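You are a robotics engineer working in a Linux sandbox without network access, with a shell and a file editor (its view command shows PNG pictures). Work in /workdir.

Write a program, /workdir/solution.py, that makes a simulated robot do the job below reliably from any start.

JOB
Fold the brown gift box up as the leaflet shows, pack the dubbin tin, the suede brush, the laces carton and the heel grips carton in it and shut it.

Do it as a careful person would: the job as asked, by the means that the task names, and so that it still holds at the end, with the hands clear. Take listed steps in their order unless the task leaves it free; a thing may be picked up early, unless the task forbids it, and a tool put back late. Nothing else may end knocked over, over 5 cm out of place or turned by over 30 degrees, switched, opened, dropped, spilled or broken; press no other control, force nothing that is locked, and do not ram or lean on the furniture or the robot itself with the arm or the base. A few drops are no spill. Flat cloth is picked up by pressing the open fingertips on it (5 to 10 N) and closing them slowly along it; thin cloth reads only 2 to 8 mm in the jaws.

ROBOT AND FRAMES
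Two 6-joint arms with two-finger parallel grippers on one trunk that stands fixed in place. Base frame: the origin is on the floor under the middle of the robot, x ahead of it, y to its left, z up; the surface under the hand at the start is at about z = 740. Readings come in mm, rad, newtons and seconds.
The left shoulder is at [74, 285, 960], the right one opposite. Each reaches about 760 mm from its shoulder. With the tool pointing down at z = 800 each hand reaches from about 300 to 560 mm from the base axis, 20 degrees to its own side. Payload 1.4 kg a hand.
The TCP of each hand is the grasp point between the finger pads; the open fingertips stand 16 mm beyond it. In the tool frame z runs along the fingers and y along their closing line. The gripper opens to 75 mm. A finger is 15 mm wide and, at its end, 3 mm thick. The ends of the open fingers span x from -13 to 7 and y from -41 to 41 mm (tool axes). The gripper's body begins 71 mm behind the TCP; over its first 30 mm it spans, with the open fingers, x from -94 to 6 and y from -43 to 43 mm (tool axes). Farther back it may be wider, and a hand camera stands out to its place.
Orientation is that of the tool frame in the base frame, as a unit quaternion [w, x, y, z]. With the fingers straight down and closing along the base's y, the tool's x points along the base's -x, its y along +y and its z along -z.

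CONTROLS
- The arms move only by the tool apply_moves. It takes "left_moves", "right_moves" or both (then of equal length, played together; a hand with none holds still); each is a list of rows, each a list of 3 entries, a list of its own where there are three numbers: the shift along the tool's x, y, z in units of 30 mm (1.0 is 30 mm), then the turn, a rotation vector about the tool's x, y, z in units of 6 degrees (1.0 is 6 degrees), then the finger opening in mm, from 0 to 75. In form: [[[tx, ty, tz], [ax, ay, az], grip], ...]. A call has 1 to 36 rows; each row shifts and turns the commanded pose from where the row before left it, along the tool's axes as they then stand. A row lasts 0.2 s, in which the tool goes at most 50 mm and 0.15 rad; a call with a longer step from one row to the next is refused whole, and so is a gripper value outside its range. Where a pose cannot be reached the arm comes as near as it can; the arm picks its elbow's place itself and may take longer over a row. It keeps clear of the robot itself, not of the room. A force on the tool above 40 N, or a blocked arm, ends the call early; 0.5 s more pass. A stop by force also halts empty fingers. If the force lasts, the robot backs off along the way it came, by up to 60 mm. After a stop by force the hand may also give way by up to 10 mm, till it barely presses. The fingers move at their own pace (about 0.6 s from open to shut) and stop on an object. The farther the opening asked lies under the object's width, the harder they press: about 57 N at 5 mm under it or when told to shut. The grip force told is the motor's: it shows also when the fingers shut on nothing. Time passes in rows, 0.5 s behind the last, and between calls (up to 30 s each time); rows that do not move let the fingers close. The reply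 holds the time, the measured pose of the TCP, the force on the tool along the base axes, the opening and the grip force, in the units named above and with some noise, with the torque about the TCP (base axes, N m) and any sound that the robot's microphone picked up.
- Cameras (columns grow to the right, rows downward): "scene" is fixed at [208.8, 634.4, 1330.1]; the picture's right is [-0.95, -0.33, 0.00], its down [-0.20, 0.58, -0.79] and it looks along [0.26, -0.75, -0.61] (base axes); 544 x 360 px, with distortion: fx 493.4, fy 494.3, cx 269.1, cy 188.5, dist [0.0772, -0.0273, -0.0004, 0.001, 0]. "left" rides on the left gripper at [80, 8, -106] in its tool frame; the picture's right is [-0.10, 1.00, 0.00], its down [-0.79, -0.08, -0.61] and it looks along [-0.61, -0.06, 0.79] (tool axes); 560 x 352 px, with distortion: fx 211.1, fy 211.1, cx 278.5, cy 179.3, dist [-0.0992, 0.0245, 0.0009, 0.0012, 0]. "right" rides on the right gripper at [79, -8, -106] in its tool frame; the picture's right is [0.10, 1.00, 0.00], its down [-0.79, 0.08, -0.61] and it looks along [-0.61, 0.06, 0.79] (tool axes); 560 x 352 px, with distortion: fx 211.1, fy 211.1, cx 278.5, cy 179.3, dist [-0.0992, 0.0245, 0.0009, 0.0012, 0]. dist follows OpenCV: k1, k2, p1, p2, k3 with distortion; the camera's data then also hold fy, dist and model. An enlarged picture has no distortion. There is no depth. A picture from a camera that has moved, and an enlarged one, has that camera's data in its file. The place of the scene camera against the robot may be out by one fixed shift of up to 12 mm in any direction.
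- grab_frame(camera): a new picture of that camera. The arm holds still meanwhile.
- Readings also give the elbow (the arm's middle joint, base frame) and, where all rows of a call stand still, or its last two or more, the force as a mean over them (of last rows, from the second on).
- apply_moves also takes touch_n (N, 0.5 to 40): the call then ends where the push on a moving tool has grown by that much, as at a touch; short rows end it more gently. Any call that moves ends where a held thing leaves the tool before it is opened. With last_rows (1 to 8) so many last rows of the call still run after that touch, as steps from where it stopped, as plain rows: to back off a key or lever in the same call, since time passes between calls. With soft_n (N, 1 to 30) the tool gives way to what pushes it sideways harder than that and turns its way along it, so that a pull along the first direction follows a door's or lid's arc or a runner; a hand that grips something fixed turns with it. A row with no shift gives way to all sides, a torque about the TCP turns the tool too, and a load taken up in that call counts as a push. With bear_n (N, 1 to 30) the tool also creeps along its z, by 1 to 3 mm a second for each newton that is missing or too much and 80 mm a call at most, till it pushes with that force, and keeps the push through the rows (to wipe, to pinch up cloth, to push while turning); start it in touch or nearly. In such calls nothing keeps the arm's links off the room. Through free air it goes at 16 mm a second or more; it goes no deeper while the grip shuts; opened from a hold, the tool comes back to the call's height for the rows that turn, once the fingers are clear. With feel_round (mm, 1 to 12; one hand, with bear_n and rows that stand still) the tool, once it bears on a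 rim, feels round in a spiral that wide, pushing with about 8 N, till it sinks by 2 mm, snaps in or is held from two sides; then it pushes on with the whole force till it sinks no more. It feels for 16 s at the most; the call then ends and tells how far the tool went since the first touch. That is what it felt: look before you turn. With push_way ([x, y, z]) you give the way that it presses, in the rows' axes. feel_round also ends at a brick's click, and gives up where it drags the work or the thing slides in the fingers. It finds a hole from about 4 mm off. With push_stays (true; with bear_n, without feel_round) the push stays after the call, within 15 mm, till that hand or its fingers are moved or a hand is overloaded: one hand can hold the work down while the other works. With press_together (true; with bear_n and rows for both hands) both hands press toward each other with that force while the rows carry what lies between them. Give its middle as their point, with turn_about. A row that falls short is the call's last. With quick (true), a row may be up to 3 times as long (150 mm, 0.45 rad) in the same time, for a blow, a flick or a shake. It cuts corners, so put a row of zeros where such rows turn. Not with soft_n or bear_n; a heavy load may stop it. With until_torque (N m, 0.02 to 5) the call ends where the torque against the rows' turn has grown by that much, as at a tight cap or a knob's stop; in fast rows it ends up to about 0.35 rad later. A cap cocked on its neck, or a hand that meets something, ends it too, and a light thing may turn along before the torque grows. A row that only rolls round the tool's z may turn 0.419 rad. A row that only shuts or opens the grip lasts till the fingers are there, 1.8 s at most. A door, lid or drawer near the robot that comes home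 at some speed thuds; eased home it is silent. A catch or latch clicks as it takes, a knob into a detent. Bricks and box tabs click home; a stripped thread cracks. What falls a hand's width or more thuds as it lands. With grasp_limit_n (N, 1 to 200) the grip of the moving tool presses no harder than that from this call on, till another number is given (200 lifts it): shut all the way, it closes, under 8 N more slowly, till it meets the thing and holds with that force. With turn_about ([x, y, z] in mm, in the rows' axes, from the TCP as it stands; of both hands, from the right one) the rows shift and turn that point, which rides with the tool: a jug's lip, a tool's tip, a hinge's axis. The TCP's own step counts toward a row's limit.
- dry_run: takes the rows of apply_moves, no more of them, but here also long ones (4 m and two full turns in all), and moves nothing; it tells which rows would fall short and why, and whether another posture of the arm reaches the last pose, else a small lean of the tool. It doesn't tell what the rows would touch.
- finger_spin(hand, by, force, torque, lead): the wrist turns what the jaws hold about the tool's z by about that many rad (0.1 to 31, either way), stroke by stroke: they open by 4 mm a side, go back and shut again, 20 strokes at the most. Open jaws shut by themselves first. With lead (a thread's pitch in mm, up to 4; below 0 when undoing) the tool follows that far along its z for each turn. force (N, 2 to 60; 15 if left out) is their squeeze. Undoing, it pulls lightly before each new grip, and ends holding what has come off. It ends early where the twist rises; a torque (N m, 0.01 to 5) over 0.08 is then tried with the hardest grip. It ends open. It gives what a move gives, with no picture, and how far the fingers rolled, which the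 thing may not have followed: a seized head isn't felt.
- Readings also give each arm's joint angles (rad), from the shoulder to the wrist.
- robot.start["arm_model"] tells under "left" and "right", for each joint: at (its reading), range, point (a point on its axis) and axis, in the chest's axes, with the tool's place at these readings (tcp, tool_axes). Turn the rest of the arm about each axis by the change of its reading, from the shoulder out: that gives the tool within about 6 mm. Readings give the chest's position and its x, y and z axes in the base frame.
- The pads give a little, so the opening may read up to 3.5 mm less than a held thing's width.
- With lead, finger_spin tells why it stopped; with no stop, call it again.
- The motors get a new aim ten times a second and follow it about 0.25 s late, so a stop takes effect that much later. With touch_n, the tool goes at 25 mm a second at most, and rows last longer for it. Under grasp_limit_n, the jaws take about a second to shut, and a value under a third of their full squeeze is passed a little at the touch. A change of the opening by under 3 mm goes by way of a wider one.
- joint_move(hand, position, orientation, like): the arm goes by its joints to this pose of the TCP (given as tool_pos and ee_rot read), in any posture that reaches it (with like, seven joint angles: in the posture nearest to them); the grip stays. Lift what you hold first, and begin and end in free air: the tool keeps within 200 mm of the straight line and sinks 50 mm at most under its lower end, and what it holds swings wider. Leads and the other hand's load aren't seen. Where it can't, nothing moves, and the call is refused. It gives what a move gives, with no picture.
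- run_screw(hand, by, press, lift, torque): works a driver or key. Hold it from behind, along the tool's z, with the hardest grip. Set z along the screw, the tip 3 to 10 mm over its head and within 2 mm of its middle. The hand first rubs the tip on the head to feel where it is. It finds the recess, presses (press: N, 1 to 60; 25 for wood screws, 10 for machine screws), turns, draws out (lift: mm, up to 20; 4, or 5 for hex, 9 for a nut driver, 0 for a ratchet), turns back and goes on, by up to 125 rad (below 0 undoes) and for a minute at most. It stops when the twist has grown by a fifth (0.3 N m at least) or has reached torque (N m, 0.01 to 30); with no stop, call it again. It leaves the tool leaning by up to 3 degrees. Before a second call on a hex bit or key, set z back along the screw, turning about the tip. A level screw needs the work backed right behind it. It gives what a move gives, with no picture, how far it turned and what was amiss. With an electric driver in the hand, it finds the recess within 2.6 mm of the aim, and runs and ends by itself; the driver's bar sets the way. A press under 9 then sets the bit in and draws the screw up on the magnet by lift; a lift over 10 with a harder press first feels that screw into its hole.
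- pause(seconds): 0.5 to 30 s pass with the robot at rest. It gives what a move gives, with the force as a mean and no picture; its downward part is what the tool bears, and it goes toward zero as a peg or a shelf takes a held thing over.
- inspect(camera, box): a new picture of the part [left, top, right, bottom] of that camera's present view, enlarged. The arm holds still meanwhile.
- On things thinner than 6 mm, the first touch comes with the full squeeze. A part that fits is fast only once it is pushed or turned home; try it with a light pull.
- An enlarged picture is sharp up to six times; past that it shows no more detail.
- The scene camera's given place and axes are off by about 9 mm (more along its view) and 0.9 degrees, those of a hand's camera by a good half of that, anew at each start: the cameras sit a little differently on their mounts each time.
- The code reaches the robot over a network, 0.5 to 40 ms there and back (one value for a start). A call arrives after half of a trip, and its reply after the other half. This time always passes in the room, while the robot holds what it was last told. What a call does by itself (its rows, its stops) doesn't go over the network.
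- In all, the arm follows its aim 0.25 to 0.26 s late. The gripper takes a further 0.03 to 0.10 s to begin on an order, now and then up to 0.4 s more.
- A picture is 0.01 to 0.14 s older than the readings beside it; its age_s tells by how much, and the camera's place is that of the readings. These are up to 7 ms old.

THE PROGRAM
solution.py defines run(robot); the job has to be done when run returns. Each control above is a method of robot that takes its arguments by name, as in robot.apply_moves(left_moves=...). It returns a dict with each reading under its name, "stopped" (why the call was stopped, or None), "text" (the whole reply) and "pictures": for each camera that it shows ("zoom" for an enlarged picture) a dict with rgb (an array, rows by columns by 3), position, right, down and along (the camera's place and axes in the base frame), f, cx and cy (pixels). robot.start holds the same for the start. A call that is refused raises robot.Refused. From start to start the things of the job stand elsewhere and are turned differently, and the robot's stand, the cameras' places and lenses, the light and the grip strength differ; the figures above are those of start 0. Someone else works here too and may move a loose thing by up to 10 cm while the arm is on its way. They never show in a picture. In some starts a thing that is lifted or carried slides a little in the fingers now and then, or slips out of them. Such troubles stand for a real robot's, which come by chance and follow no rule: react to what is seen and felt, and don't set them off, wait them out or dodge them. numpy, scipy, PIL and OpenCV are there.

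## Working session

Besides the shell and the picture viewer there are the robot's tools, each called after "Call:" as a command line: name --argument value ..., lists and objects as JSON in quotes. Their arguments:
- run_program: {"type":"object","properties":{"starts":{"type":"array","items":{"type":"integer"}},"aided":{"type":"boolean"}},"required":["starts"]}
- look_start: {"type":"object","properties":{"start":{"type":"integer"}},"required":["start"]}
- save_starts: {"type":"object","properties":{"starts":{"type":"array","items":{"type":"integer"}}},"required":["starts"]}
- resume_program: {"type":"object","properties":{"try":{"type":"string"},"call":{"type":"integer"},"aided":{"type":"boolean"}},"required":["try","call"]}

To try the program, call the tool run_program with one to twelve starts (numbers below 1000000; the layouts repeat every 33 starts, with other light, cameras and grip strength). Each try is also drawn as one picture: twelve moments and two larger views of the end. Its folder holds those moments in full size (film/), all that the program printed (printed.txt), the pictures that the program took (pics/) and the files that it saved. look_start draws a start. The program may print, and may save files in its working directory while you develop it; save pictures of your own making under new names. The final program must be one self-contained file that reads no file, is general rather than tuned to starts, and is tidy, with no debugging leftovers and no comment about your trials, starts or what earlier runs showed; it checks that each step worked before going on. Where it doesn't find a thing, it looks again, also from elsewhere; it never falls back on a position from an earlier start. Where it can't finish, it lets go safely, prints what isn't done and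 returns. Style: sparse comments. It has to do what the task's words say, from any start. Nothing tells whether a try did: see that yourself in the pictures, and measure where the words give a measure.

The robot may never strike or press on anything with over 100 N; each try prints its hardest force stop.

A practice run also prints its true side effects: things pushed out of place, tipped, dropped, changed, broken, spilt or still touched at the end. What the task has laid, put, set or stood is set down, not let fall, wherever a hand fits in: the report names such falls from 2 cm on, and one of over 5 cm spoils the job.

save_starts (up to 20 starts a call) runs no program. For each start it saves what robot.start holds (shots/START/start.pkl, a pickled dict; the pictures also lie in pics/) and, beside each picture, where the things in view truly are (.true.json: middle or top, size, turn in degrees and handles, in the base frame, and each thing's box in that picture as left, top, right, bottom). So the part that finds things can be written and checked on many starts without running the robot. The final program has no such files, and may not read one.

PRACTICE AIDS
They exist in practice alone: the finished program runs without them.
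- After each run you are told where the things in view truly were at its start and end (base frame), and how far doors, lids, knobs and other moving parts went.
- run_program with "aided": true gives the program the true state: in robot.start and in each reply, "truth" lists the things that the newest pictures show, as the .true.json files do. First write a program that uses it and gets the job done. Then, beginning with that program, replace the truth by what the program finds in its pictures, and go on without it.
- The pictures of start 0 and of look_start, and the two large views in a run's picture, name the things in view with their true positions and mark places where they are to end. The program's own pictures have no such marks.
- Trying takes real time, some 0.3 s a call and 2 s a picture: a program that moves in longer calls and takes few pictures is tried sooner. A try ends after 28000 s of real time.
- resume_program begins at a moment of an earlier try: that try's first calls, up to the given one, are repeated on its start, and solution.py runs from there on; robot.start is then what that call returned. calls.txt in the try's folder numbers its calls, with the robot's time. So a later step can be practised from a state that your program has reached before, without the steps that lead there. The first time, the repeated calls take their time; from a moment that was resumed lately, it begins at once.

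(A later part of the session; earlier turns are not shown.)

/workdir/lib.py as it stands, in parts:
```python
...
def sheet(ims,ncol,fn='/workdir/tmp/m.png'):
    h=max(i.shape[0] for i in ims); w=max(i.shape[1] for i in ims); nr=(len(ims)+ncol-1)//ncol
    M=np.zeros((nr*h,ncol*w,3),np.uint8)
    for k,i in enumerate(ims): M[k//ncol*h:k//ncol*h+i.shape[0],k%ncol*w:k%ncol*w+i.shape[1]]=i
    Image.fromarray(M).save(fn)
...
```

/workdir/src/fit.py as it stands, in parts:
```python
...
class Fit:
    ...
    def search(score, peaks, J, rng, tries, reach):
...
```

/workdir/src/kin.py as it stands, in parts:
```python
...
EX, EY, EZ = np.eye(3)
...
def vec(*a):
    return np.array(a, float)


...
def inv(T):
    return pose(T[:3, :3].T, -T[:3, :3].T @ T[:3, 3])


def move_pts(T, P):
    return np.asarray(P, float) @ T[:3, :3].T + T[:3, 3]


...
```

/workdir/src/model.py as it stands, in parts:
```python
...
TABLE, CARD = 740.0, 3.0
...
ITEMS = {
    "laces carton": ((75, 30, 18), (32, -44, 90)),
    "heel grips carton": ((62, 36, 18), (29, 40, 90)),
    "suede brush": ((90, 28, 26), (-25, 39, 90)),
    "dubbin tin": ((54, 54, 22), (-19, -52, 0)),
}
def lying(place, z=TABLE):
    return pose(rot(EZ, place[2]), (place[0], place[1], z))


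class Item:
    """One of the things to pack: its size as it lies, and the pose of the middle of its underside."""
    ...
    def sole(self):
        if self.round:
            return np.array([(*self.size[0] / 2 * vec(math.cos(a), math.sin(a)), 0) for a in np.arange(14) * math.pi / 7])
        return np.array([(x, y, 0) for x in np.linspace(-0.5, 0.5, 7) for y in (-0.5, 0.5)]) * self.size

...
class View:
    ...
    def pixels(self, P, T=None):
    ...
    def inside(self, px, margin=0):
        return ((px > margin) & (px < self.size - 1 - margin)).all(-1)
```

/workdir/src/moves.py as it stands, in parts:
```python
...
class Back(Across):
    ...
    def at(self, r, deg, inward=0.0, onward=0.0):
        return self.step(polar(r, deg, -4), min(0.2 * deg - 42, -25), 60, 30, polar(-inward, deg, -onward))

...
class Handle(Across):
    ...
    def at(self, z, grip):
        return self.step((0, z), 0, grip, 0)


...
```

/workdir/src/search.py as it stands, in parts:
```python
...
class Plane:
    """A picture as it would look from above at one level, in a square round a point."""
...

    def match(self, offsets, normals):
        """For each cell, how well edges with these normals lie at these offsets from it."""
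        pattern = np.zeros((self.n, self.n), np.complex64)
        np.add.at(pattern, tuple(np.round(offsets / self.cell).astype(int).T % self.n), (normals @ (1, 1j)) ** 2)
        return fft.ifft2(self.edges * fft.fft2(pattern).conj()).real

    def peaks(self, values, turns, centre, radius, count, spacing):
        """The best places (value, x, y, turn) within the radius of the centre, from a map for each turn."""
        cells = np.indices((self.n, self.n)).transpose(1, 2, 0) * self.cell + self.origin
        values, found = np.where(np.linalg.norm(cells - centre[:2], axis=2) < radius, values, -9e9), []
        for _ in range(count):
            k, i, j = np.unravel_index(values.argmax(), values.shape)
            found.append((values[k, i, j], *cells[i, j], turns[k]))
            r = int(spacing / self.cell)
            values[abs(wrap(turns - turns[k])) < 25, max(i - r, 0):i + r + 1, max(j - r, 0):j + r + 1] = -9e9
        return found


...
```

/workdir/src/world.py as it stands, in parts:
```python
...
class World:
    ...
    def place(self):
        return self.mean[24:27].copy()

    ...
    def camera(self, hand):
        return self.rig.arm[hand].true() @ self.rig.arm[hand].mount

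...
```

```bash
cd /workdir && cat tmp/head.py tmp/e_chain.py b.sh rr.sh fake.py pm.py; cat tmp/e_survey.py
```

```text
import sys,glob,os,pickle,copy,traceback; sys.path.insert(0,'/workdir')
from dev import *
TN={'front':'front wall','rim':'wall top','inner':'inner wall','back':'back wall','lid':'lid','flap':'lid flap'}
for _s,_n in((1,'left'),(-1,'right')):
    TN['side',_s]=_n+' side'; TN['front ear',_s]=_n+' front ear'; TN['back ear',_s]=_n+' back ear'; TN['wing',_s]=_n+' lid wing'
USE_TRUTH=True
def take_truth(W,r):
    T={t['name']:t for t in r.get('truth') or []}
    for k,n in TN.items():
        t=T.get('brown gift box '+n)
        if t: W.expect(k,t['now'],0)
    B=true_box(T.values(),pose,rot,EZ)
    if B is not None:
        W.mean[24:27]=B[0,3],B[1,3],heading(B[:3,0]); W.cov[24:27]=0; W.cov[:,24:27]=0; W.cov[24:27,24:27]=np.diag([1,1,.3])
_pic=World.picture
def _picture(W,hand,held=None):
    v=_pic(W,hand,held)
    W.rig.robot.meta[W.rig.robot.n]=dict(mean=W.mean.copy(),cov=W.cov.copy(),mount=W.rig.arm[hand].mount,travel=W.rig.arm[hand].travel.copy())
    if USE_TRUTH: take_truth(W,W.reply)
    return v
World.picture=_picture
_look=World.look
def _lk(W,hand,*a,**k):
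    ok=_look(W,hand,*a,**k); print(W.rig.robot.n,'look',hand,ok,f'q={W.fit.quality:.2f} n={W.fit.count}',tsum(W.reply)); return ok or USE_TRUTH
World.look=_lk
def mark(J,h,tag='',cam=None,box=None):
    rig=J.rig; a=rig.arm[h]; W=J.world; snd=[l for l in rig.last['text'].split('\n') if 'sound' in l.lower() or 'click' in l.lower()]
    r=rig.robot.inspect(camera=cam or h,box=list(box)) if box else rig.robot.grab_frame(camera=cam or h)
    T=inv(W.box)@a.true(); G=inv(W.box)@a.goal.T
    print(rig.robot.n,tag,'at',move_pts(T,a.goal.at),'err',move_pts(T,a.goal.at)-move_pts(G,a.goal.at),'F',a.force@W.box[:3,:3],'w',a.width,rig.last[h+'_grip_force'],tsum(r),*snd)
Job.mark=mark
def zoom(J,p=(0,0,20),half=90):
    v=View(J.scene0); c=v.pixels(move_pts(J.world.box,p)); c=np.clip(c,(half,half*.66),v.size-(half,half*.66))
    J.robot.inspect(camera='scene',box=[int(c[0]-half),int(c[1]-half*.66),int(c[0]+half),int(c[1]+half*.66)])
def ckpt(J,name):
    r=J.robot; r.pause(seconds=0.5); J.rig.note(r.log[-1][2])
    W={k:v for k,v in J.world.__dict__.items() if k not in('rig','fit','view','reply','seen')}
    arms={h:{**a.__dict__,'goal':a.goal.__dict__} for h,a in J.rig.arm.items()}
    j={k:v for k,v in J.__dict__.items() if k not in('robot','rig','world')}
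    for k in('items','packed'): j[k]={n:(i.T,tuple(i.size)) for n,i in j[k].items()}
    os.makedirs('/workdir/ck',exist_ok=True)
    pickle.dump((name,r.n,W,arms,j),open(f"ck_{name}_{r.n}_{J.rig.last['clock']:.1f}.pkl",'wb')); print('CKPT',name,'call',r.n)
def restore(J):
    fs=sorted(glob.glob(f"/workdir/runs/*/ck_*_{J.robot.start['clock']:.1f}.pkl"),key=os.path.getmtime)
    mid=None
    if not fs:
        fs=glob.glob(MID[0]); mid=pickle.load(open(MID[1],'rb'))[MID[2]][3]
    name,n,W,arms,j=pickle.load(open(fs[-1],'rb')); J.robot.n=n; J.robot.n0=n
    J.world=World.__new__(World); J.world.__dict__.update(W); J.world.rig=J.rig; j.pop('blocks',0); J.__dict__.update(j)
    for k in('items','packed'): setattr(J,k,{n:Item(n,*a) for n,a in getattr(J,k).items()})
    for h,a in arms.items():
        g=Step(np.eye(4),0); g.__dict__.update(a['goal']); J.rig.arm[h].__dict__.update({**a,'goal':g})
    if mid:
        for h,(aim,T,qg,way) in mid.items():
            a=J.rig.arm[h]; a.aim,a.q_goal,a.way=aim,qg,way; a.goal=Step(T,a.goal.grip); a.update(J.robot.start)
    print('resumed',name,n); return name
def run(robot):
    robot=Logged(robot); J=Job(robot); rig=J.rig
    robot.extra=lambda:{h:(a.aim.copy(),a.goal.T.copy(),a.q_goal.copy(),a.way.copy()) for h,a in rig.arm.items()}
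    try:
        done=restore(J) if robot.start['clock']>0.01 else None
        if done is None: J.scene0=robot.start['pictures']['scene']
        names=[n for n,_ in STAGES]
        for n,f in STAGES[names.index(done)+1 if done else 0:]:
            f(J); ckpt(J,n)
    except Trouble as e:
        print('TROUBLE',e, traceback.format_exc().split('\n')[-9:-2:2])
        for c in('scene','left','right'): print(tsum(robot.grab_frame(camera=c)))
    finally: robot.save()
def truth_start(J):
    B=true_box(J.robot.start['truth'],pose,rot,EZ)
    J.world=World(J.rig,(B[0,3],B[1,3],heading(B[:3,0])),(2,2,1))
    for t in J.robot.start['truth']:
        if t['name'] in('dubbin tin','suede brush','laces carton','heel grips carton'):
            J.items[t['name']]=Item(t['name'],lying((*t['centre'][:2],t['yaw'])))
    for h in HANDS:
        J.rest(OTHER[h]); J.travel(h,Step(J.world.box@pose(DOWN,(-20,70*SIDE[h],130)),75)); J.look(h)
def tool(R,p,at=(0,0,TIP)):
    return pose(R,np.array(p,float)-R@np.array(at,float))
def dry(J,h,poses):
    A=J.rig.arm[h].aim; rows=[]
    for T in poses:
        D=inv(A)@T; rows.append([(D[:3,3]/30).tolist(),(np.degrees(logr(D[:3,:3]))/6).tolist(),60]); A=T
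    return J.robot.dry_run(**{h+'_moves':rows})

def true_find(J,name,hand):
    J.world.picture(hand)
    for t in J.world.reply['truth']:
        if t['name']==name: J.items[name]=Item(name,lying((*t['centre'][:2],t['yaw'])))
if not hasattr(Job,'find'): Job.find=true_find
def lies(J,cam):
    for t in J.robot.grab_frame(camera=cam)['truth']:
        if t['name'] in J.packed: print('   lies',t['name'],move_pts(inv(J.world.box),t['centre']),round(wrap(t['yaw']-J.world.place[2])),t['tilt'])
def sides(J):
    for s in(-1,1): J.fold_flat(('side',s))
def ears(J):
    for n in(('front ear',1),('front ear',-1),('back ear',-1),('back ear',1)): J.fold_ear(n)
def turn(J): J.shift_box(vec(390,-10,-90))
STAGES=[('start',truth_start),('sides',sides),('ears',ears),('turn',turn)]
STAGES+=[('pry',lambda J:J.pry('front')),('front',lambda J:J.fold_front()),('roll',lambda J:J.roll_front())]
def seat(J):
    hand, flip, lean, along, h = J.taken
    way=Front(flip,lean,along)
    J.do(hand,way.step((-5.5,56),0,0,0),way.step((-5.5,52),0,0,0)); J.rig.settle(hand)
    for f in (8,16,24,32):
        J.do(hand,*[way.step((-5.5,45),0,0,0,(0,-f))]*3,speed=3); J.mark(hand,f'press {f}')
    J.do(hand,way.step((-5.5,45),0,0,0),way.step((-5.5,90),0,0,0)); J.mark(hand,'up')
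STAGES+=[('seat',seat)]
def true_items(J):
    seen={}
    for c in('scene',):
        for t in J.robot.grab_frame(camera=c)['truth']:
            if t['name'] in('dubbin tin','suede brush','laces carton','heel grips carton'): seen[t['name']]=t
    print({k:(t['centre'],t['yaw']) for k,t in seen.items()})
    J.blocks=[(pose(rot(EZ,t['yaw']),t['centre']),np.array([-.5,.5])[:,None]*t['size']) for t in seen.values()]
def turn2(J):
    true_items(J); J.shift_box(vec(440,0,-110)); true_items(J)
def wing1(J): J.fold_flat(('wing',1)); J.curl(('wing',1),25)
STAGES+=[('turn2',turn2),('wing1',wing1),('wing2',lambda J:(J.fold_flat(('wing',-1)),J.curl(('wing',-1),25))),('flap',lambda J:J.fold_flat('flap')),('back',lambda J:J.fold_back())]
STAGES=STAGES[:10]+[('wing2',lambda J:J.fold_up(('wing',-1),84,150,22)),('flap',lambda J:J.fold_up('flap',48,105,5))]
STAGES+=[('back',lambda J:J.fold_back())]
def pick(J,kind,hand):
    W=J.world; room=J.room(folds={'back':90,'lid':90,'flap':90})
    ways=[(Trial(J.rig.arm[hand],[s.moved(W.box) for s in w.sample()],room,w.touching).merit-w.cost,w) for w in across(kind,(0,))]
    m,w=max(ways,key=lambda t:t[0]); print(kind.__name__,m,w.flip,w.lean); return w
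def both(J,left,right):
    B=J.world.box; J.rig.play(left=[s.moved(B) for s in left],right=[s.moved(B) for s in right])
def fine(steps,n=3):
    return [x.toward(y,(i+1)/n) for x,y in zip(steps,steps[1:]) for i in range(n)]
def pack(J):
    for n,p in {'heel grips carton':(277,-295,24),'laces carton':(446,-321,80),'suede brush':(327,188,8),'dubbin tin':(432,230,20)}.items(): J.items[n]=Item(n,lying(p))
    for n in ITEMS: J.pack(n)
    lies(J,'left'); zoom(J)
def shut(J):
    W,rig=J.world,J.rig; R,L='right','left'
    a,b=pick(J,Shut,R),pick(J,Tuck,L); J.ways=a.flip,a.lean,b.flip,b.lean
    J.travel(L,b.foot(70).moved(W.box)); J.look(L)
    J.do(L,b.foot(8),speed=10); rig.settle(L,1.5); J.do(L,b.foot(-2),b.foot(0,16),speed=4); J.mark(L,'foot')
    st=a.sweep(W.angles['back'])
    J.travel(R,st[0].moved(W.box)); J.look(R); J.do(R,st[1]); rig.settle(R,2)
    for part in (st[2:4],st[4:6],st[6:8],st[8:]):
        J.do(R,*part,speed=6); J.mark(R,'sweep')
    J.do(R,a.claw(32,6,1.5),a.claw(32,6,1.5)); J.mark(R,'claw')
def tuck(J):
    W,rig=J.world,J.rig; R,L='right','left'
    a,b=Shut(*J.ways[:2],0),Tuck(*J.ways[2:],0)
    J.do(L,b.foot(0),b.foot(12),speed=6); J.do(L,b.step((-165,70),35,0,0),b.flap(40,54,0,45),speed=12); J.look(L)
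    b.rest=W.angles['flap']; land,bend=b.land(),b.bend()
    J.do(L,land[0],speed=10); rig.settle(L,1); J.mark(L,'above')
    J.do(L,land[1],speed=4); J.mark(L,'near')
    rs=[a.claw(32,d,1.5) for d in (6,3.5,0)]
    both(J,fine(land[1:]),fine(rs)); J.mark(L,'landed')
    ls=land[-1:]+bend; rs=rs[-1:]+[a.claw(32,0,s.force[0]+1,87) for s in bend]
    both(J,fine(ls[:3]),fine(rs[:3])); J.mark(L,'bend')
    both(J,fine(ls[2:4]),fine(rs[2:4])); J.mark(L,'bend'); J.mark(R,'backing')
    both(J,fine(ls[3:5]),fine(rs[3:5])); J.mark(L,'lower')
    both(J,fine(ls[4:]),fine(rs[4:])); J.mark(L,'lower')
    both(J,fine(ls[-1:]*2+b.leave(),4),fine([rs[-1],a.claw(11,6,rs[-1].force[0]*-1,87),a.claw(11,8,1,87),a.press(12),a.press(15)],4)); J.mark(L,'off'); J.mark(R,'press')
    J.robot.pause(seconds=15)
    J.lift_off(R,40); J.mark(R,'done'); zoom(J)
STAGES+=[('pack',pack),('shut',shut),('tuck',tuck)]
cd /workdir; (for f in $(cat order.txt); do cat src/$f.py; done; cat tmp/head.py ${1:-tmp/e.py}) > solution.py; python3 -m py_compile solution.py
cd /workdir; d=$(ls -dt runs/* | head -1); grep -v " look " $d/printed.txt | sed -E 's/ at \[[^]]*\]//; s/ +/ /g' | cut -c1-${2:-150} | head -${1:-60}
"""Kinematic stand-in: runs the job's planning without the simulator."""
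from lib import *
class FakeRobot:
    def __init__(s,start): s.start=start; s.n=0
    def pause(s,**k): return s.start
class FakeRig(Rig):
    hold=None
    def play(s,left=None,right=None,**o):
        for h,p in(('left',left),('right',right)):
            if not p: continue
            a=s.arm[h]
            if min(a.room(x.T) for x in p)<-0.005: raise Trouble(f'the {h} hand cannot reach')
            a.goal=p[-1]; a.q=joints_for(h,p[-1].T)[0]; a.q_goal=a.q.copy(); a.width=max(p[-1].grip,s.hold or 0) ; s.rows+=len(p); s.log.append((h,p))
        s.calls+=1; return s.last
    def grip(s,h,w,limit):
        a=s.arm[h]; a.goal=Step(a.goal.T,w,a.goal.force,a.goal.at); a.width=max(w,s.hold or 0); s.calls+=1
    def settle(s,*a,**k): pass
def fake_job(layout,place=None,angles={}):
    st=pickle.load(open(f'/workdir/shots/{layout}/start.pkl','rb')); T=shot_truth(layout); b=T['brown gift box']
    J=Job(FakeRobot(st)); J.rig=FakeRig(J.robot); J.rig.rows=J.rig.calls=0; J.rig.log=[]
    J.world=World(J.rig,place if place is not None else (*b['centre'][:2],wrap(b['yaw']+90)),(2,2,1))
    for k,v in angles.items(): J.world.expect(k,v)
    J.items={n:Item(n,lying((*T[n]['centre'][:2],T[n]['yaw']))) for n in ITEMS}
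    return J
World.look=lambda *a,**k:True
Job.mark=lambda *a,**k:None
Job.find=lambda *a,**k:None
FOLDED={n:88 for n in FOLDS}; FOLDED.update(back=47,lid=1,flap=54)
# pm.py run ncol scale calls... : montage of logged pictures by call number (a:b ranges allowed)
import sys,pickle,glob,os,numpy as np,cv2
from PIL import Image
run=sys.argv[1]
if run=='-': run=max(glob.glob('/workdir/runs/*'),key=os.path.getmtime)
else: run=sorted(glob.glob(f'/workdir/runs/{run}*'))[0]
L=pickle.load(open(run+'/log.pkl','rb')); ncol=int(sys.argv[2]); sc=float(sys.argv[3]); ks=[]
for a in sys.argv[4:] or [f'1:{len(L)}']:
    ks+=list(range(*map(int,a.split(':')))) if ':' in a else [int(a)]
ims=[]
for k in ks:
    if k<len(L):
      for n,p in (L[k][2].get('pictures') or {}).items():
        im=np.ascontiguousarray(p['rgb']); f=sc*560/im.shape[1]; im=cv2.resize(im,None,fx=f,fy=f,interpolation=cv2.INTER_AREA if f<1 else cv2.INTER_CUBIC)
        cv2.putText(im,f"{k} {L[k][1].get('camera','')}",(4,14),0,.5,(255,255,0),1,cv2.LINE_AA); ims.append(im)
h=max(i.shape[0] for i in ims); w=max(i.shape[1] for i in ims); M=np.zeros(((len(ims)+ncol-1)//ncol*h,ncol*w,3),np.uint8)
for k,i in enumerate(ims): M[k//ncol*h:k//ncol*h+i.shape[0],k%ncol*w:k%ncol*w+i.shape[1]]=i
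Image.fromarray(M).save('/workdir/tmp/m.png'); print(run,len(ims))
def tiles(J):
    v=View(J.scene0)
    for y0,y1 in((-560,-60),(-140,360)):
        px=v.pixels([(x,y,TABLE) for x in(150,750) for y in(y0,y1)])
        lo,hi=np.maximum(px.min(0),0),np.minimum(px.max(0),v.size)
        J.robot.inspect(camera='scene',box=[int(lo[0]),int(lo[1]),int(hi[0]),int(hi[1])])
def survey(J):
    B=true_box(J.robot.start['truth'],pose,rot,EZ)
    J.world=World(J.rig,(B[0,3],B[1,3],heading(B[:3,0])),(2,2,1))
    for t in J.robot.start['truth']:
        if t['name'] in ITEMS: J.items[t['name']]=Item(t['name'],lying((*t['centre'][:2],t['yaw'])))
    tiles(J)
    J.travel('right',Step(pose(DOWN,(300,-300,980)),75)); J.travel('left',Step(pose(DOWN,(300,250,980)),75))
    tiles(J)
    for h in HANDS: J.world.picture(h); J.world.look(h)
    for n,it in J.items.items():
        b=choose_grasp(J.rig.arm,it,[(0,it.T)],J.room(without=it),20)
        if not b: print('no grasp',n); continue
        _,h,g,A,_=b; print(n,h,g.lean); J.rest(OTHER[h]); J.travel(h,g.at(66,45).moved(A)); J.world.picture(h)
STAGES=[('survey',survey)]
```

```bash
cd /workdir && cat tmp/crops.py tmp/v1.py lib.py dev.py; ./py pm.py 071_start3 3 0.9 1:200
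```

```text
from lib import *
V=pickle.load(open('tmp/views.pkl','rb')); ims=[]
np.set_printoptions(precision=2)
for n in ITEMS:
    row=[]; S=[]
    for d in V:
        if n not in d['vis']: continue
        v=View(d['pic']); v.mask=d['mask']; it=Item(n,lying(d['items'][n])); h=it.size[2]
        c=v.pixels(move_pts(it.T,(0,0,h/2)),d['cam'])
        im=cv2.resize(cv2.getRectSubPix(v.rgb,(80,80),tuple(c.tolist())),(160,160),interpolation=cv2.INTER_CUBIC)
        top=move_pts(it.T,it.sole()+(0,0,h))
        for q in (v.pixels(top,d['cam'])-c+40)*2: cv2.circle(im,tuple(q.astype(int).tolist()),0,(0,255,255),-1)
        cv2.putText(im,d['tag'],(2,12),0,.45,(255,255,255),1); row.append(im)
        def med(P):
            t=cv2.remap(v.tones(),v.pixels(P,d['cam'])[None].astype(np.float32),None,cv2.INTER_LINEAR,borderValue=(0,0,0,1))[0]; t=t[t[:,3]<.01]
            return np.median(t[:,:3],0) if len(t)>8 else np.full(3,np.nan)
        a=med(np.concatenate([move_pts(it.T,it.sole()*k+(0,0,h)) for k in(.3,.55,.75)])); g=med(np.concatenate([move_pts(it.T,Item('dubbin tin',0).sole()*k) for k in(2.6,3.2)]))
        S.append(np.r_[a-g,g])
    print(n,len(S)); print(np.nanpercentile(S,(2,15,50,85,98),axis=0))
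    ims+=(row[::max(len(row)//20,1)]+[row[0]*0]*20)[:20]
sheet(ims,10)
from lib import *
ims=[]
for d in sys.argv[2:]:
    L=pickle.load(open(f'runs/{d}/log.pkl','rb')); P=[(i,list(r['pictures'].values())[0]) for i,(n,kw,r,C) in enumerate(L) if n in('inspect','grab_frame')]
    for k in eval(sys.argv[1]):
        i,p=P[min(k,len(P)-1)]; im=p['rgb'].copy(); print(im.shape,end=''); cv2.putText(im,f'{d} {i}',(3,14),0,.5,(255,255,0),1); ims.append(im[:400,:560])
sheet(ims,len(eval(sys.argv[1])))
import sys,pickle,time,glob,os,json; sys.path.insert(0,'/workdir')
for _f in open('/workdir/order.txt').read().split(): exec(compile(open(f'/workdir/src/{_f}.py').read(),_f,'exec'))
from dev import *
from PIL import Image
def rdpose(r,h):
    w,x,y,z=r[h+'_ee_rot']; return pose(Rotation.from_quat([x,y,z,w]).as_matrix(),r[h+'_tool_pos'])
def draw(v,cam,angles,im=None,col=(0,255,255),sc=1):
    im=cv2.resize(v.rgb,None,fx=sc,fy=sc,interpolation=cv2.INTER_CUBIC) if im is None else im
    s=Sight(v,cam,angles,1)
    for p,f,c in zip(s.px,s.face,s.crease):
        cv2.circle(im,tuple((((p+.5)*sc-.5)*16).astype(int).tolist()),int(16*1.0),(255,0,0) if f else (0,0,255) if c else col,-1,cv2.LINE_AA,4)
    return im
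def sheet(ims,ncol,fn='/workdir/tmp/m.png'):
    h=max(i.shape[0] for i in ims); w=max(i.shape[1] for i in ims); nr=(len(ims)+ncol-1)//ncol
    M=np.zeros((nr*h,ncol*w,3),np.uint8)
    for k,i in enumerate(ims): M[k//ncol*h:k//ncol*h+i.shape[0],k%ncol*w:k%ncol*w+i.shape[1]]=i
    Image.fromarray(M).save(fn)
def hand_views(L):
    last=None
    for i,(n,kw,r,C) in enumerate(L):
        if 'left_tool_pos' in r: last=r
        if n in('grab_frame','inspect') and kw['camera']!='scene':
            h=kw['camera']; v=View(list(r['pictures'].values())[0]); T=rdpose(last,h)
            v.mask=finger_mask(v,T,last[h+'_gripper_width'])
            yield i,h,v,T,last,r,C
def shot_truth(s):
    T={}
    for c in('scene','left','right'):
        d=json.load(open(f'/workdir/shots/{s}/pics/000_{c}.true.json'))
        for t in d['things']: T[t['name']]=t
    return T
"""Development harness: logs every call."""
import pickle, atexit, time
import numpy as np
np.set_printoptions(precision=1,suppress=True,linewidth=170)
class Logged:
    def __init__(s,robot):
        s.r=robot; s.start=robot.start; s.Refused=robot.Refused; s.log=[('start',{},robot.start,None)]; s.extra=None; s.n=0; s.n0=0; s.meta={}
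    def __getattr__(s,name):
        f=getattr(s.r,name)
        def call(**kw):
            s.n+=1
            r=f(**kw)
            s.log.append((name,kw,r,s.extra() if s.extra else None)); return r
        return call
    def save(s): pickle.dump([('skip',{},{},None)]*s.n0+s.log,open('log.pkl','wb')); pickle.dump(s.meta,open('meta.pkl','wb'))
def true_box(truth,pose,rot,EZ):
    b=[t for t in truth if t['name']=='brown gift box']
    if not b: return None
    b=b[0]
    return pose(rot(EZ,b['yaw']+90),(b['centre'][0],b['centre'][1],740))
SHORT={'left side':'Ls','right side':'Rs','left front ear':'Lfe','right front ear':'Rfe','left back ear':'Lbe','right back ear':'Rbe','front wall':'fw','wall top':'wt','inner wall':'iw','back wall':'bw','lid':'lid','lid flap':'flap','left lid wing':'Lw','right lid wing':'Rw'}
def tsum(r):
    out=[]
    for t in r.get('truth') or []:
        n=t['name']
        if n=='brown gift box': out.append(f"box{[int(x) for x in t['centre']]}y{t['yaw']+90:.0f}t{t['tilt']}")
        elif n.startswith('brown') and 'now' in t and abs(t['now'])>0.5: out.append(f"{SHORT[n[15:]]}={t['now']:.0f}")
    return ' '.join(out)
/workdir/runs/071_start3 12
```

View /workdir/tmp/m.png

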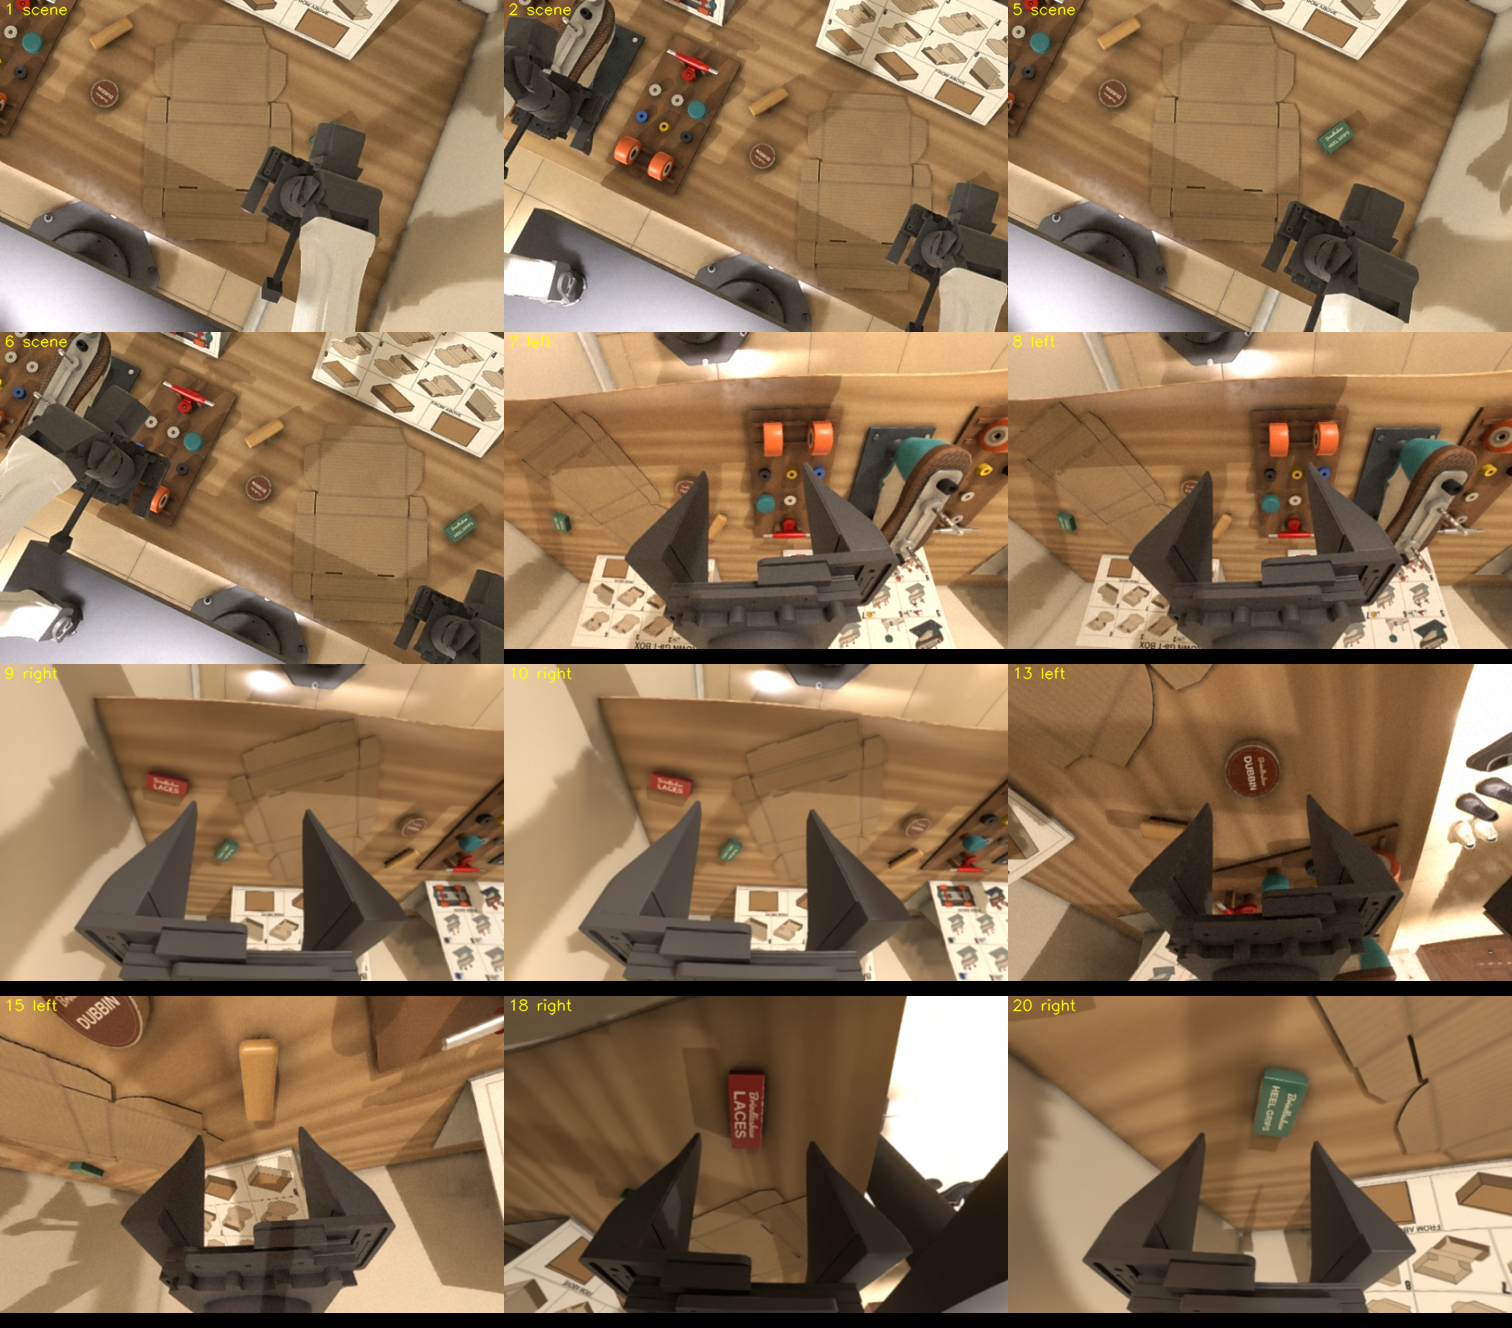

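```bash
cd /workdir && cat >> src/search.py <<'EOF'


# An item's top against the table round it, with the spread: log brightness, log red/green, log green/blue.
TINTS = {
    "laces carton": ((-0.1, 0.28, -0.14), (0.3, 0.12, 0.1)),
    "heel grips carton": ((-0.2, -0.45, -0.12), (0.25, 0.14, 0.08)),
    "suede brush": ((0.08, 0.03, 0.1), (0.15, 0.05, 0.1)),
    "dubbin tin": ((-0.35, 0.22, 0.0), (0.3, 0.15, 0.16)),
}


def likeness(item, tint):
    mean, spread = TINTS[item.name]
    return 1 / (1 + ((((tint - mean) / spread) ** 2).sum(-1) / 6) ** 2)


def item_edges(item, T, plane):
    """Where the rims of the item's top and of its sides that face the camera lie in the plane, and their normals."""
    half, eye = item.size / 2, plane.camera[:3, 3]
    if item.round:
        out = np.array([(math.cos(a), math.sin(a), 0) for a in np.arange(56) * math.pi / 28])
        rim = out * half[0]
    else:
        marks = [(s * half[k] * e + t * (EX + EY - e), s * e) for k, e in enumerate((EX, EY)) for s in (1, -1)
                 for t in np.linspace(-1, 1, int(half[1 - k] / 1.5)) * (half[1 - k] - 3)]
        rim, out = np.array(marks).transpose(1, 0, 2)
    rim, out = move_pts(T, rim), out @ T[:3, :3].T
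    foot = rim + (item.size[2] / 2 if item.name == "suede brush" else 0) * EZ
    foot = eye + (foot - eye) * (plane.z - eye[2]) / (foot[0, 2] - eye[2])
    facing = ((foot - rim) * out).sum(1) > 2.5
    return np.r_[rim, foot[facing]][:, :2] - T[:2, 3], np.r_[out, out[facing]][:, :2]


def fit_item(view, camera, item, place):
    """The item's place near that one, and how well the picture shows it there."""
    plane = Plane(view, camera, TABLE + item.size[2], place, 85, 1.25)
    turns = place[2] + (vec(0) if item.round else np.arange(-8, 9, 2))
    edges = [item_edges(item, lying((*place[:2], turn)), plane) for turn in turns]
    value, *place = plane.peaks(np.array([plane.match(*e) / len(e[0]) for e in edges]), turns, vec(*place), 14, 1, 0)[0]
    local = abs(move_pts(inv(lying(place)), plane.points())[..., :2])
    beyond = np.linalg.norm(local, axis=2) - item.size[0] / 2 if item.round else (local - item.size[:2] / 2).max(2)
    inner, ring = (plane.tones[part & (plane.tones[..., 3] < 0.01), :3] for part in (beyond < -3, abs(beyond - 25) < 12))
    if len(inner) < 0.6 * (beyond < -3).sum() or len(ring) < 200:
        return 0.0, vec(*place)
    return value * likeness(item, np.median(inner, 0) - np.median(ring, 0)), vec(*place)


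def search_item(view, camera, item, centre, radius):
    """Likely places of the item as (value, place), the best first."""
    plane = Plane(view, camera, TABLE + item.size[2], centre, radius + 60, 2.5)
    seen, tones = plane.tones[..., 3] < 0.01, plane.tones[..., :3].copy()
    if not seen.any():
        return []
    tones[~seen] = np.median(tones[seen], 0)
    table = cv2.resize(ndimage.median_filter(tones[::6, ::6], (9, 9, 1)), tones.shape[:2])
    like = cv2.blur(likeness(item, cv2.blur(tones, (5, 5)) - table).astype(np.float32), (5, 5))
    turns = vec(0) if item.round else np.arange(0, 180, 7.5)
    maps = np.array([plane.match(*item_edges(item, lying((*centre[:2], turn)), plane)) * like for turn in turns])
    found = [fit_item(view, camera, item, p[1:]) for p in plane.peaks(maps, turns, centre, radius, 5, 20)]
    return sorted(found, key=lambda f: -f[0])
EOF
python3 - <<'EOF'
import re
p='/workdir/src/search.py'; s=open(p).read()
s=s.replace('''    def match(self, offsets''','''    def points(self):
        cells = np.indices((self.n, self.n)).transpose(1, 2, 0) * self.cell + self.origin
        return np.dstack([cells, np.full(cells.shape[:2], self.z)])

    def match(self, offsets''')
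s=s.replace('''        cells = np.indices((self.n, self.n)).transpose(1, 2, 0) * self.cell + self.origin
        values, found''','''        cells = self.points()[..., :2]
        values, found''')
open(p,'w').write(s)
EOF
cat > tmp/i1.py <<'EOF'
from lib import *
from multiprocessing import Pool
V=pickle.load(open('tmp/views.pkl','rb'))
np.set_printoptions(precision=2)
def one(d):
    v=View(d['pic']); v.mask=d['mask']; out=[]
    for n in ITEMS:
        it=Item(n,lying(d['items'][n])); tr=vec(*d['items'][n])
        px=v.pixels(move_pts(it.T,it.sole()+(0,0,it.size[2])),d['cam']); at=np.clip(px,0,v.size-1).astype(int)
        vis=(v.inside(px,2)&(v.mask[at[:,1],at[:,0]]==0)).mean()
        t=time.time(); F=search_item(v,d['cam'],it,vec(430,-100),430); t=time.time()-t
        good=[f for f in F if np.linalg.norm(f[1][:2]-tr[:2])<25]; bad=[f for f in F if np.linalg.norm(f[1][:2]-tr[:2])>=25]
        g=good[0] if good else (0,tr+99); 
        out.append((n,d['tag'],vis,np.linalg.norm(d['cam'][:3,3]-it.T[:3,3]),g[0],np.linalg.norm(g[1][:2]-tr[:2]),abs((g[1][2]-tr[2]+90)%180-90)*(not it.round),bad[0][0] if bad else 0,bad[0][1] if bad else None,t,fit_item(v,d['cam'],it,tr)[0]))
    return out
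if __name__=='__main__':
    cv2.setNumThreads(1)
    R=sum(Pool(2).map(one,V),[]); pickle.dump(R,open('tmp/i1.pkl','wb'))
    for n in ITEMS:
        A=[r for r in R if r[0]==n]; G=[r for r in A if r[2]>0.95]; a=np.array([r[2:8] for r in G])
        print(n,len(G),'t',np.mean([r[9] for r in A]).round(2),'found first',((a[:,2]>a[:,5])&(a[:,3]<10)).sum())
        print('  true',np.percentile(a[:,2],(0,10,25,50,90)),'at truth',np.percentile([r[10] for r in G],(0,10,25,50,90)),'err',np.percentile(a[:,3],(50,90)),np.percentile(a[:,4],(50,90)),' false',np.percentile([r[7] for r in A],(50,75,90,100)))
        for r in sorted(A,key=lambda r:-r[7])[:3]: print('     false',r[1],round(r[7],3),r[8])
        for r in sorted(G,key=lambda r:r[4])[:4]: print('     weak',r[1],round(r[3]),round(r[4],3),round(r[10],3))
EOF
time ./py tmp/i1.py
```

```text
laces carton 42 t 0.3 found first 40
  true [0.16 0.22 0.27 0.32 0.4 ] at truth [0.15 0.22 0.28 0.32 0.39] err [2.26 3.61] [1.  1.5]  false [0.07 0.08 0.09 0.26]
     false 26l 0.26 [ 402.5  -391.25  112.5 ]
     false 16l 0.218 [ 398.75 -337.5   105.  ]
     false 17l 0.19 [ 537.5 -260.   118. ]
     weak 13r 319 0.157 0.242
     weak 16r 347 0.157 0.15
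     weak 7l 883 0.194 0.19
     weak 32l 695 0.205 0.203
heel grips carton 30 t 0.28 found first 30
  true [0.23 0.25 0.28 0.31 0.39] at truth [0.23 0.25 0.28 0.31 0.38] err [2.26 3.64] [0.5 2. ]  false [0.03 0.05 0.1  0.21]
     false 1l 0.209 [ 440.  -382.5  118. ]
     false 16l 0.202 [ 552.5 -302.5  135. ]
     false 31l 0.174 [ 417.5  -436.25  131.5 ]
     weak 6l 578 0.232 0.23
     weak 17r 389 0.233 0.229
     weak 8l 607 0.247 0.244
     weak 23l 674 0.251 0.25
suede brush 39 t 0.29 found first 12
  true [0.   0.   0.   0.13 0.21] at truth [0.04 0.09 0.12 0.15 0.22] err [  7.6  140.01] [ 2. 81.]  false [0.14 0.16 0.2  0.23]
     false 27r 0.229 [428.75 143.75  69.5 ]
     false 9r 0.227 [375.   186.25  71.5 ]
     false 10r 0.219 [487.5  146.25  58.  ]
     weak 3r 576 0 0.096
     weak 4l 411 0 0.222
     weak 5r 498 0 0.08
     weak 14r 630 0 0.146
dubbin tin 38 t 0.2 found first 36
  true [0.   0.18 0.23 0.28 0.31] at truth [0.06 0.18 0.23 0.25 0.29] err [2.13 4.63] [0. 0.]  false [0.09 0.11 0.12 0.14]
     false 27r 0.141 [312.5 130.    0. ]
     false 19r 0.135 [606.25  97.5    0.  ]
     false 12l 0.126 [218.75  -3.75   0.  ]
     weak 10r 625 0 0.158
     weak 13l 316 0 0.059
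     weak 32r 566 0.143 0.136
     weak 6r 498 0.169 0.162
real	0m43.351s
user	1m11.389s
sys	0m2.740s
```

```bash
cd /workdir && cat > tmp/i2.py <<'EOF'
from lib import *
V={d['tag']:d for d in pickle.load(open('tmp/views.pkl','rb'))}; R=pickle.load(open('tmp/i1.pkl','rb')); ims=[]
def crop(d,n,place,txt):
    v=View(d['pic']); it=Item(n,lying(place)); h=it.size[2]
    c=v.pixels(move_pts(it.T,(0,0,h/2)),d['cam'])
    im=cv2.resize(cv2.getRectSubPix(v.rgb,(64,64),tuple(c.tolist())),(192,192),interpolation=cv2.INTER_CUBIC)
    for q in (v.pixels(move_pts(it.T,it.sole()+(0,0,h)),d['cam'])-c+32)*3: cv2.circle(im,tuple(q.astype(int).tolist()),1,(0,255,255),-1)
    cv2.putText(im,txt,(2,12),0,.45,(255,255,255),1); return im
for n in ITEMS:
    A=[r for r in R if r[0]==n]; G=[r for r in A if r[2]>0.95]; k=8 if n=='suede brush' else 4
    ims+=[crop(V[r[1]],n,r[8],f'F {r[1]} {r[7]:.2f} d{np.linalg.norm(r[8][:2]-V[r[1]]["items"][n][:2]):.0f}') for r in sorted(A,key=lambda r:-r[7])[:k]]
    ims+=[crop(V[r[1]],n,V[r[1]]['items'][n],f'W {r[1]} {r[4]:.2f} {r[10]:.2f}') for r in sorted(G,key=lambda r:r[10])[:k*(2 if k==8 else 1)]]
sheet(ims,8)
EOF
./py tmp/i2.py
```

```text
(no output)
```

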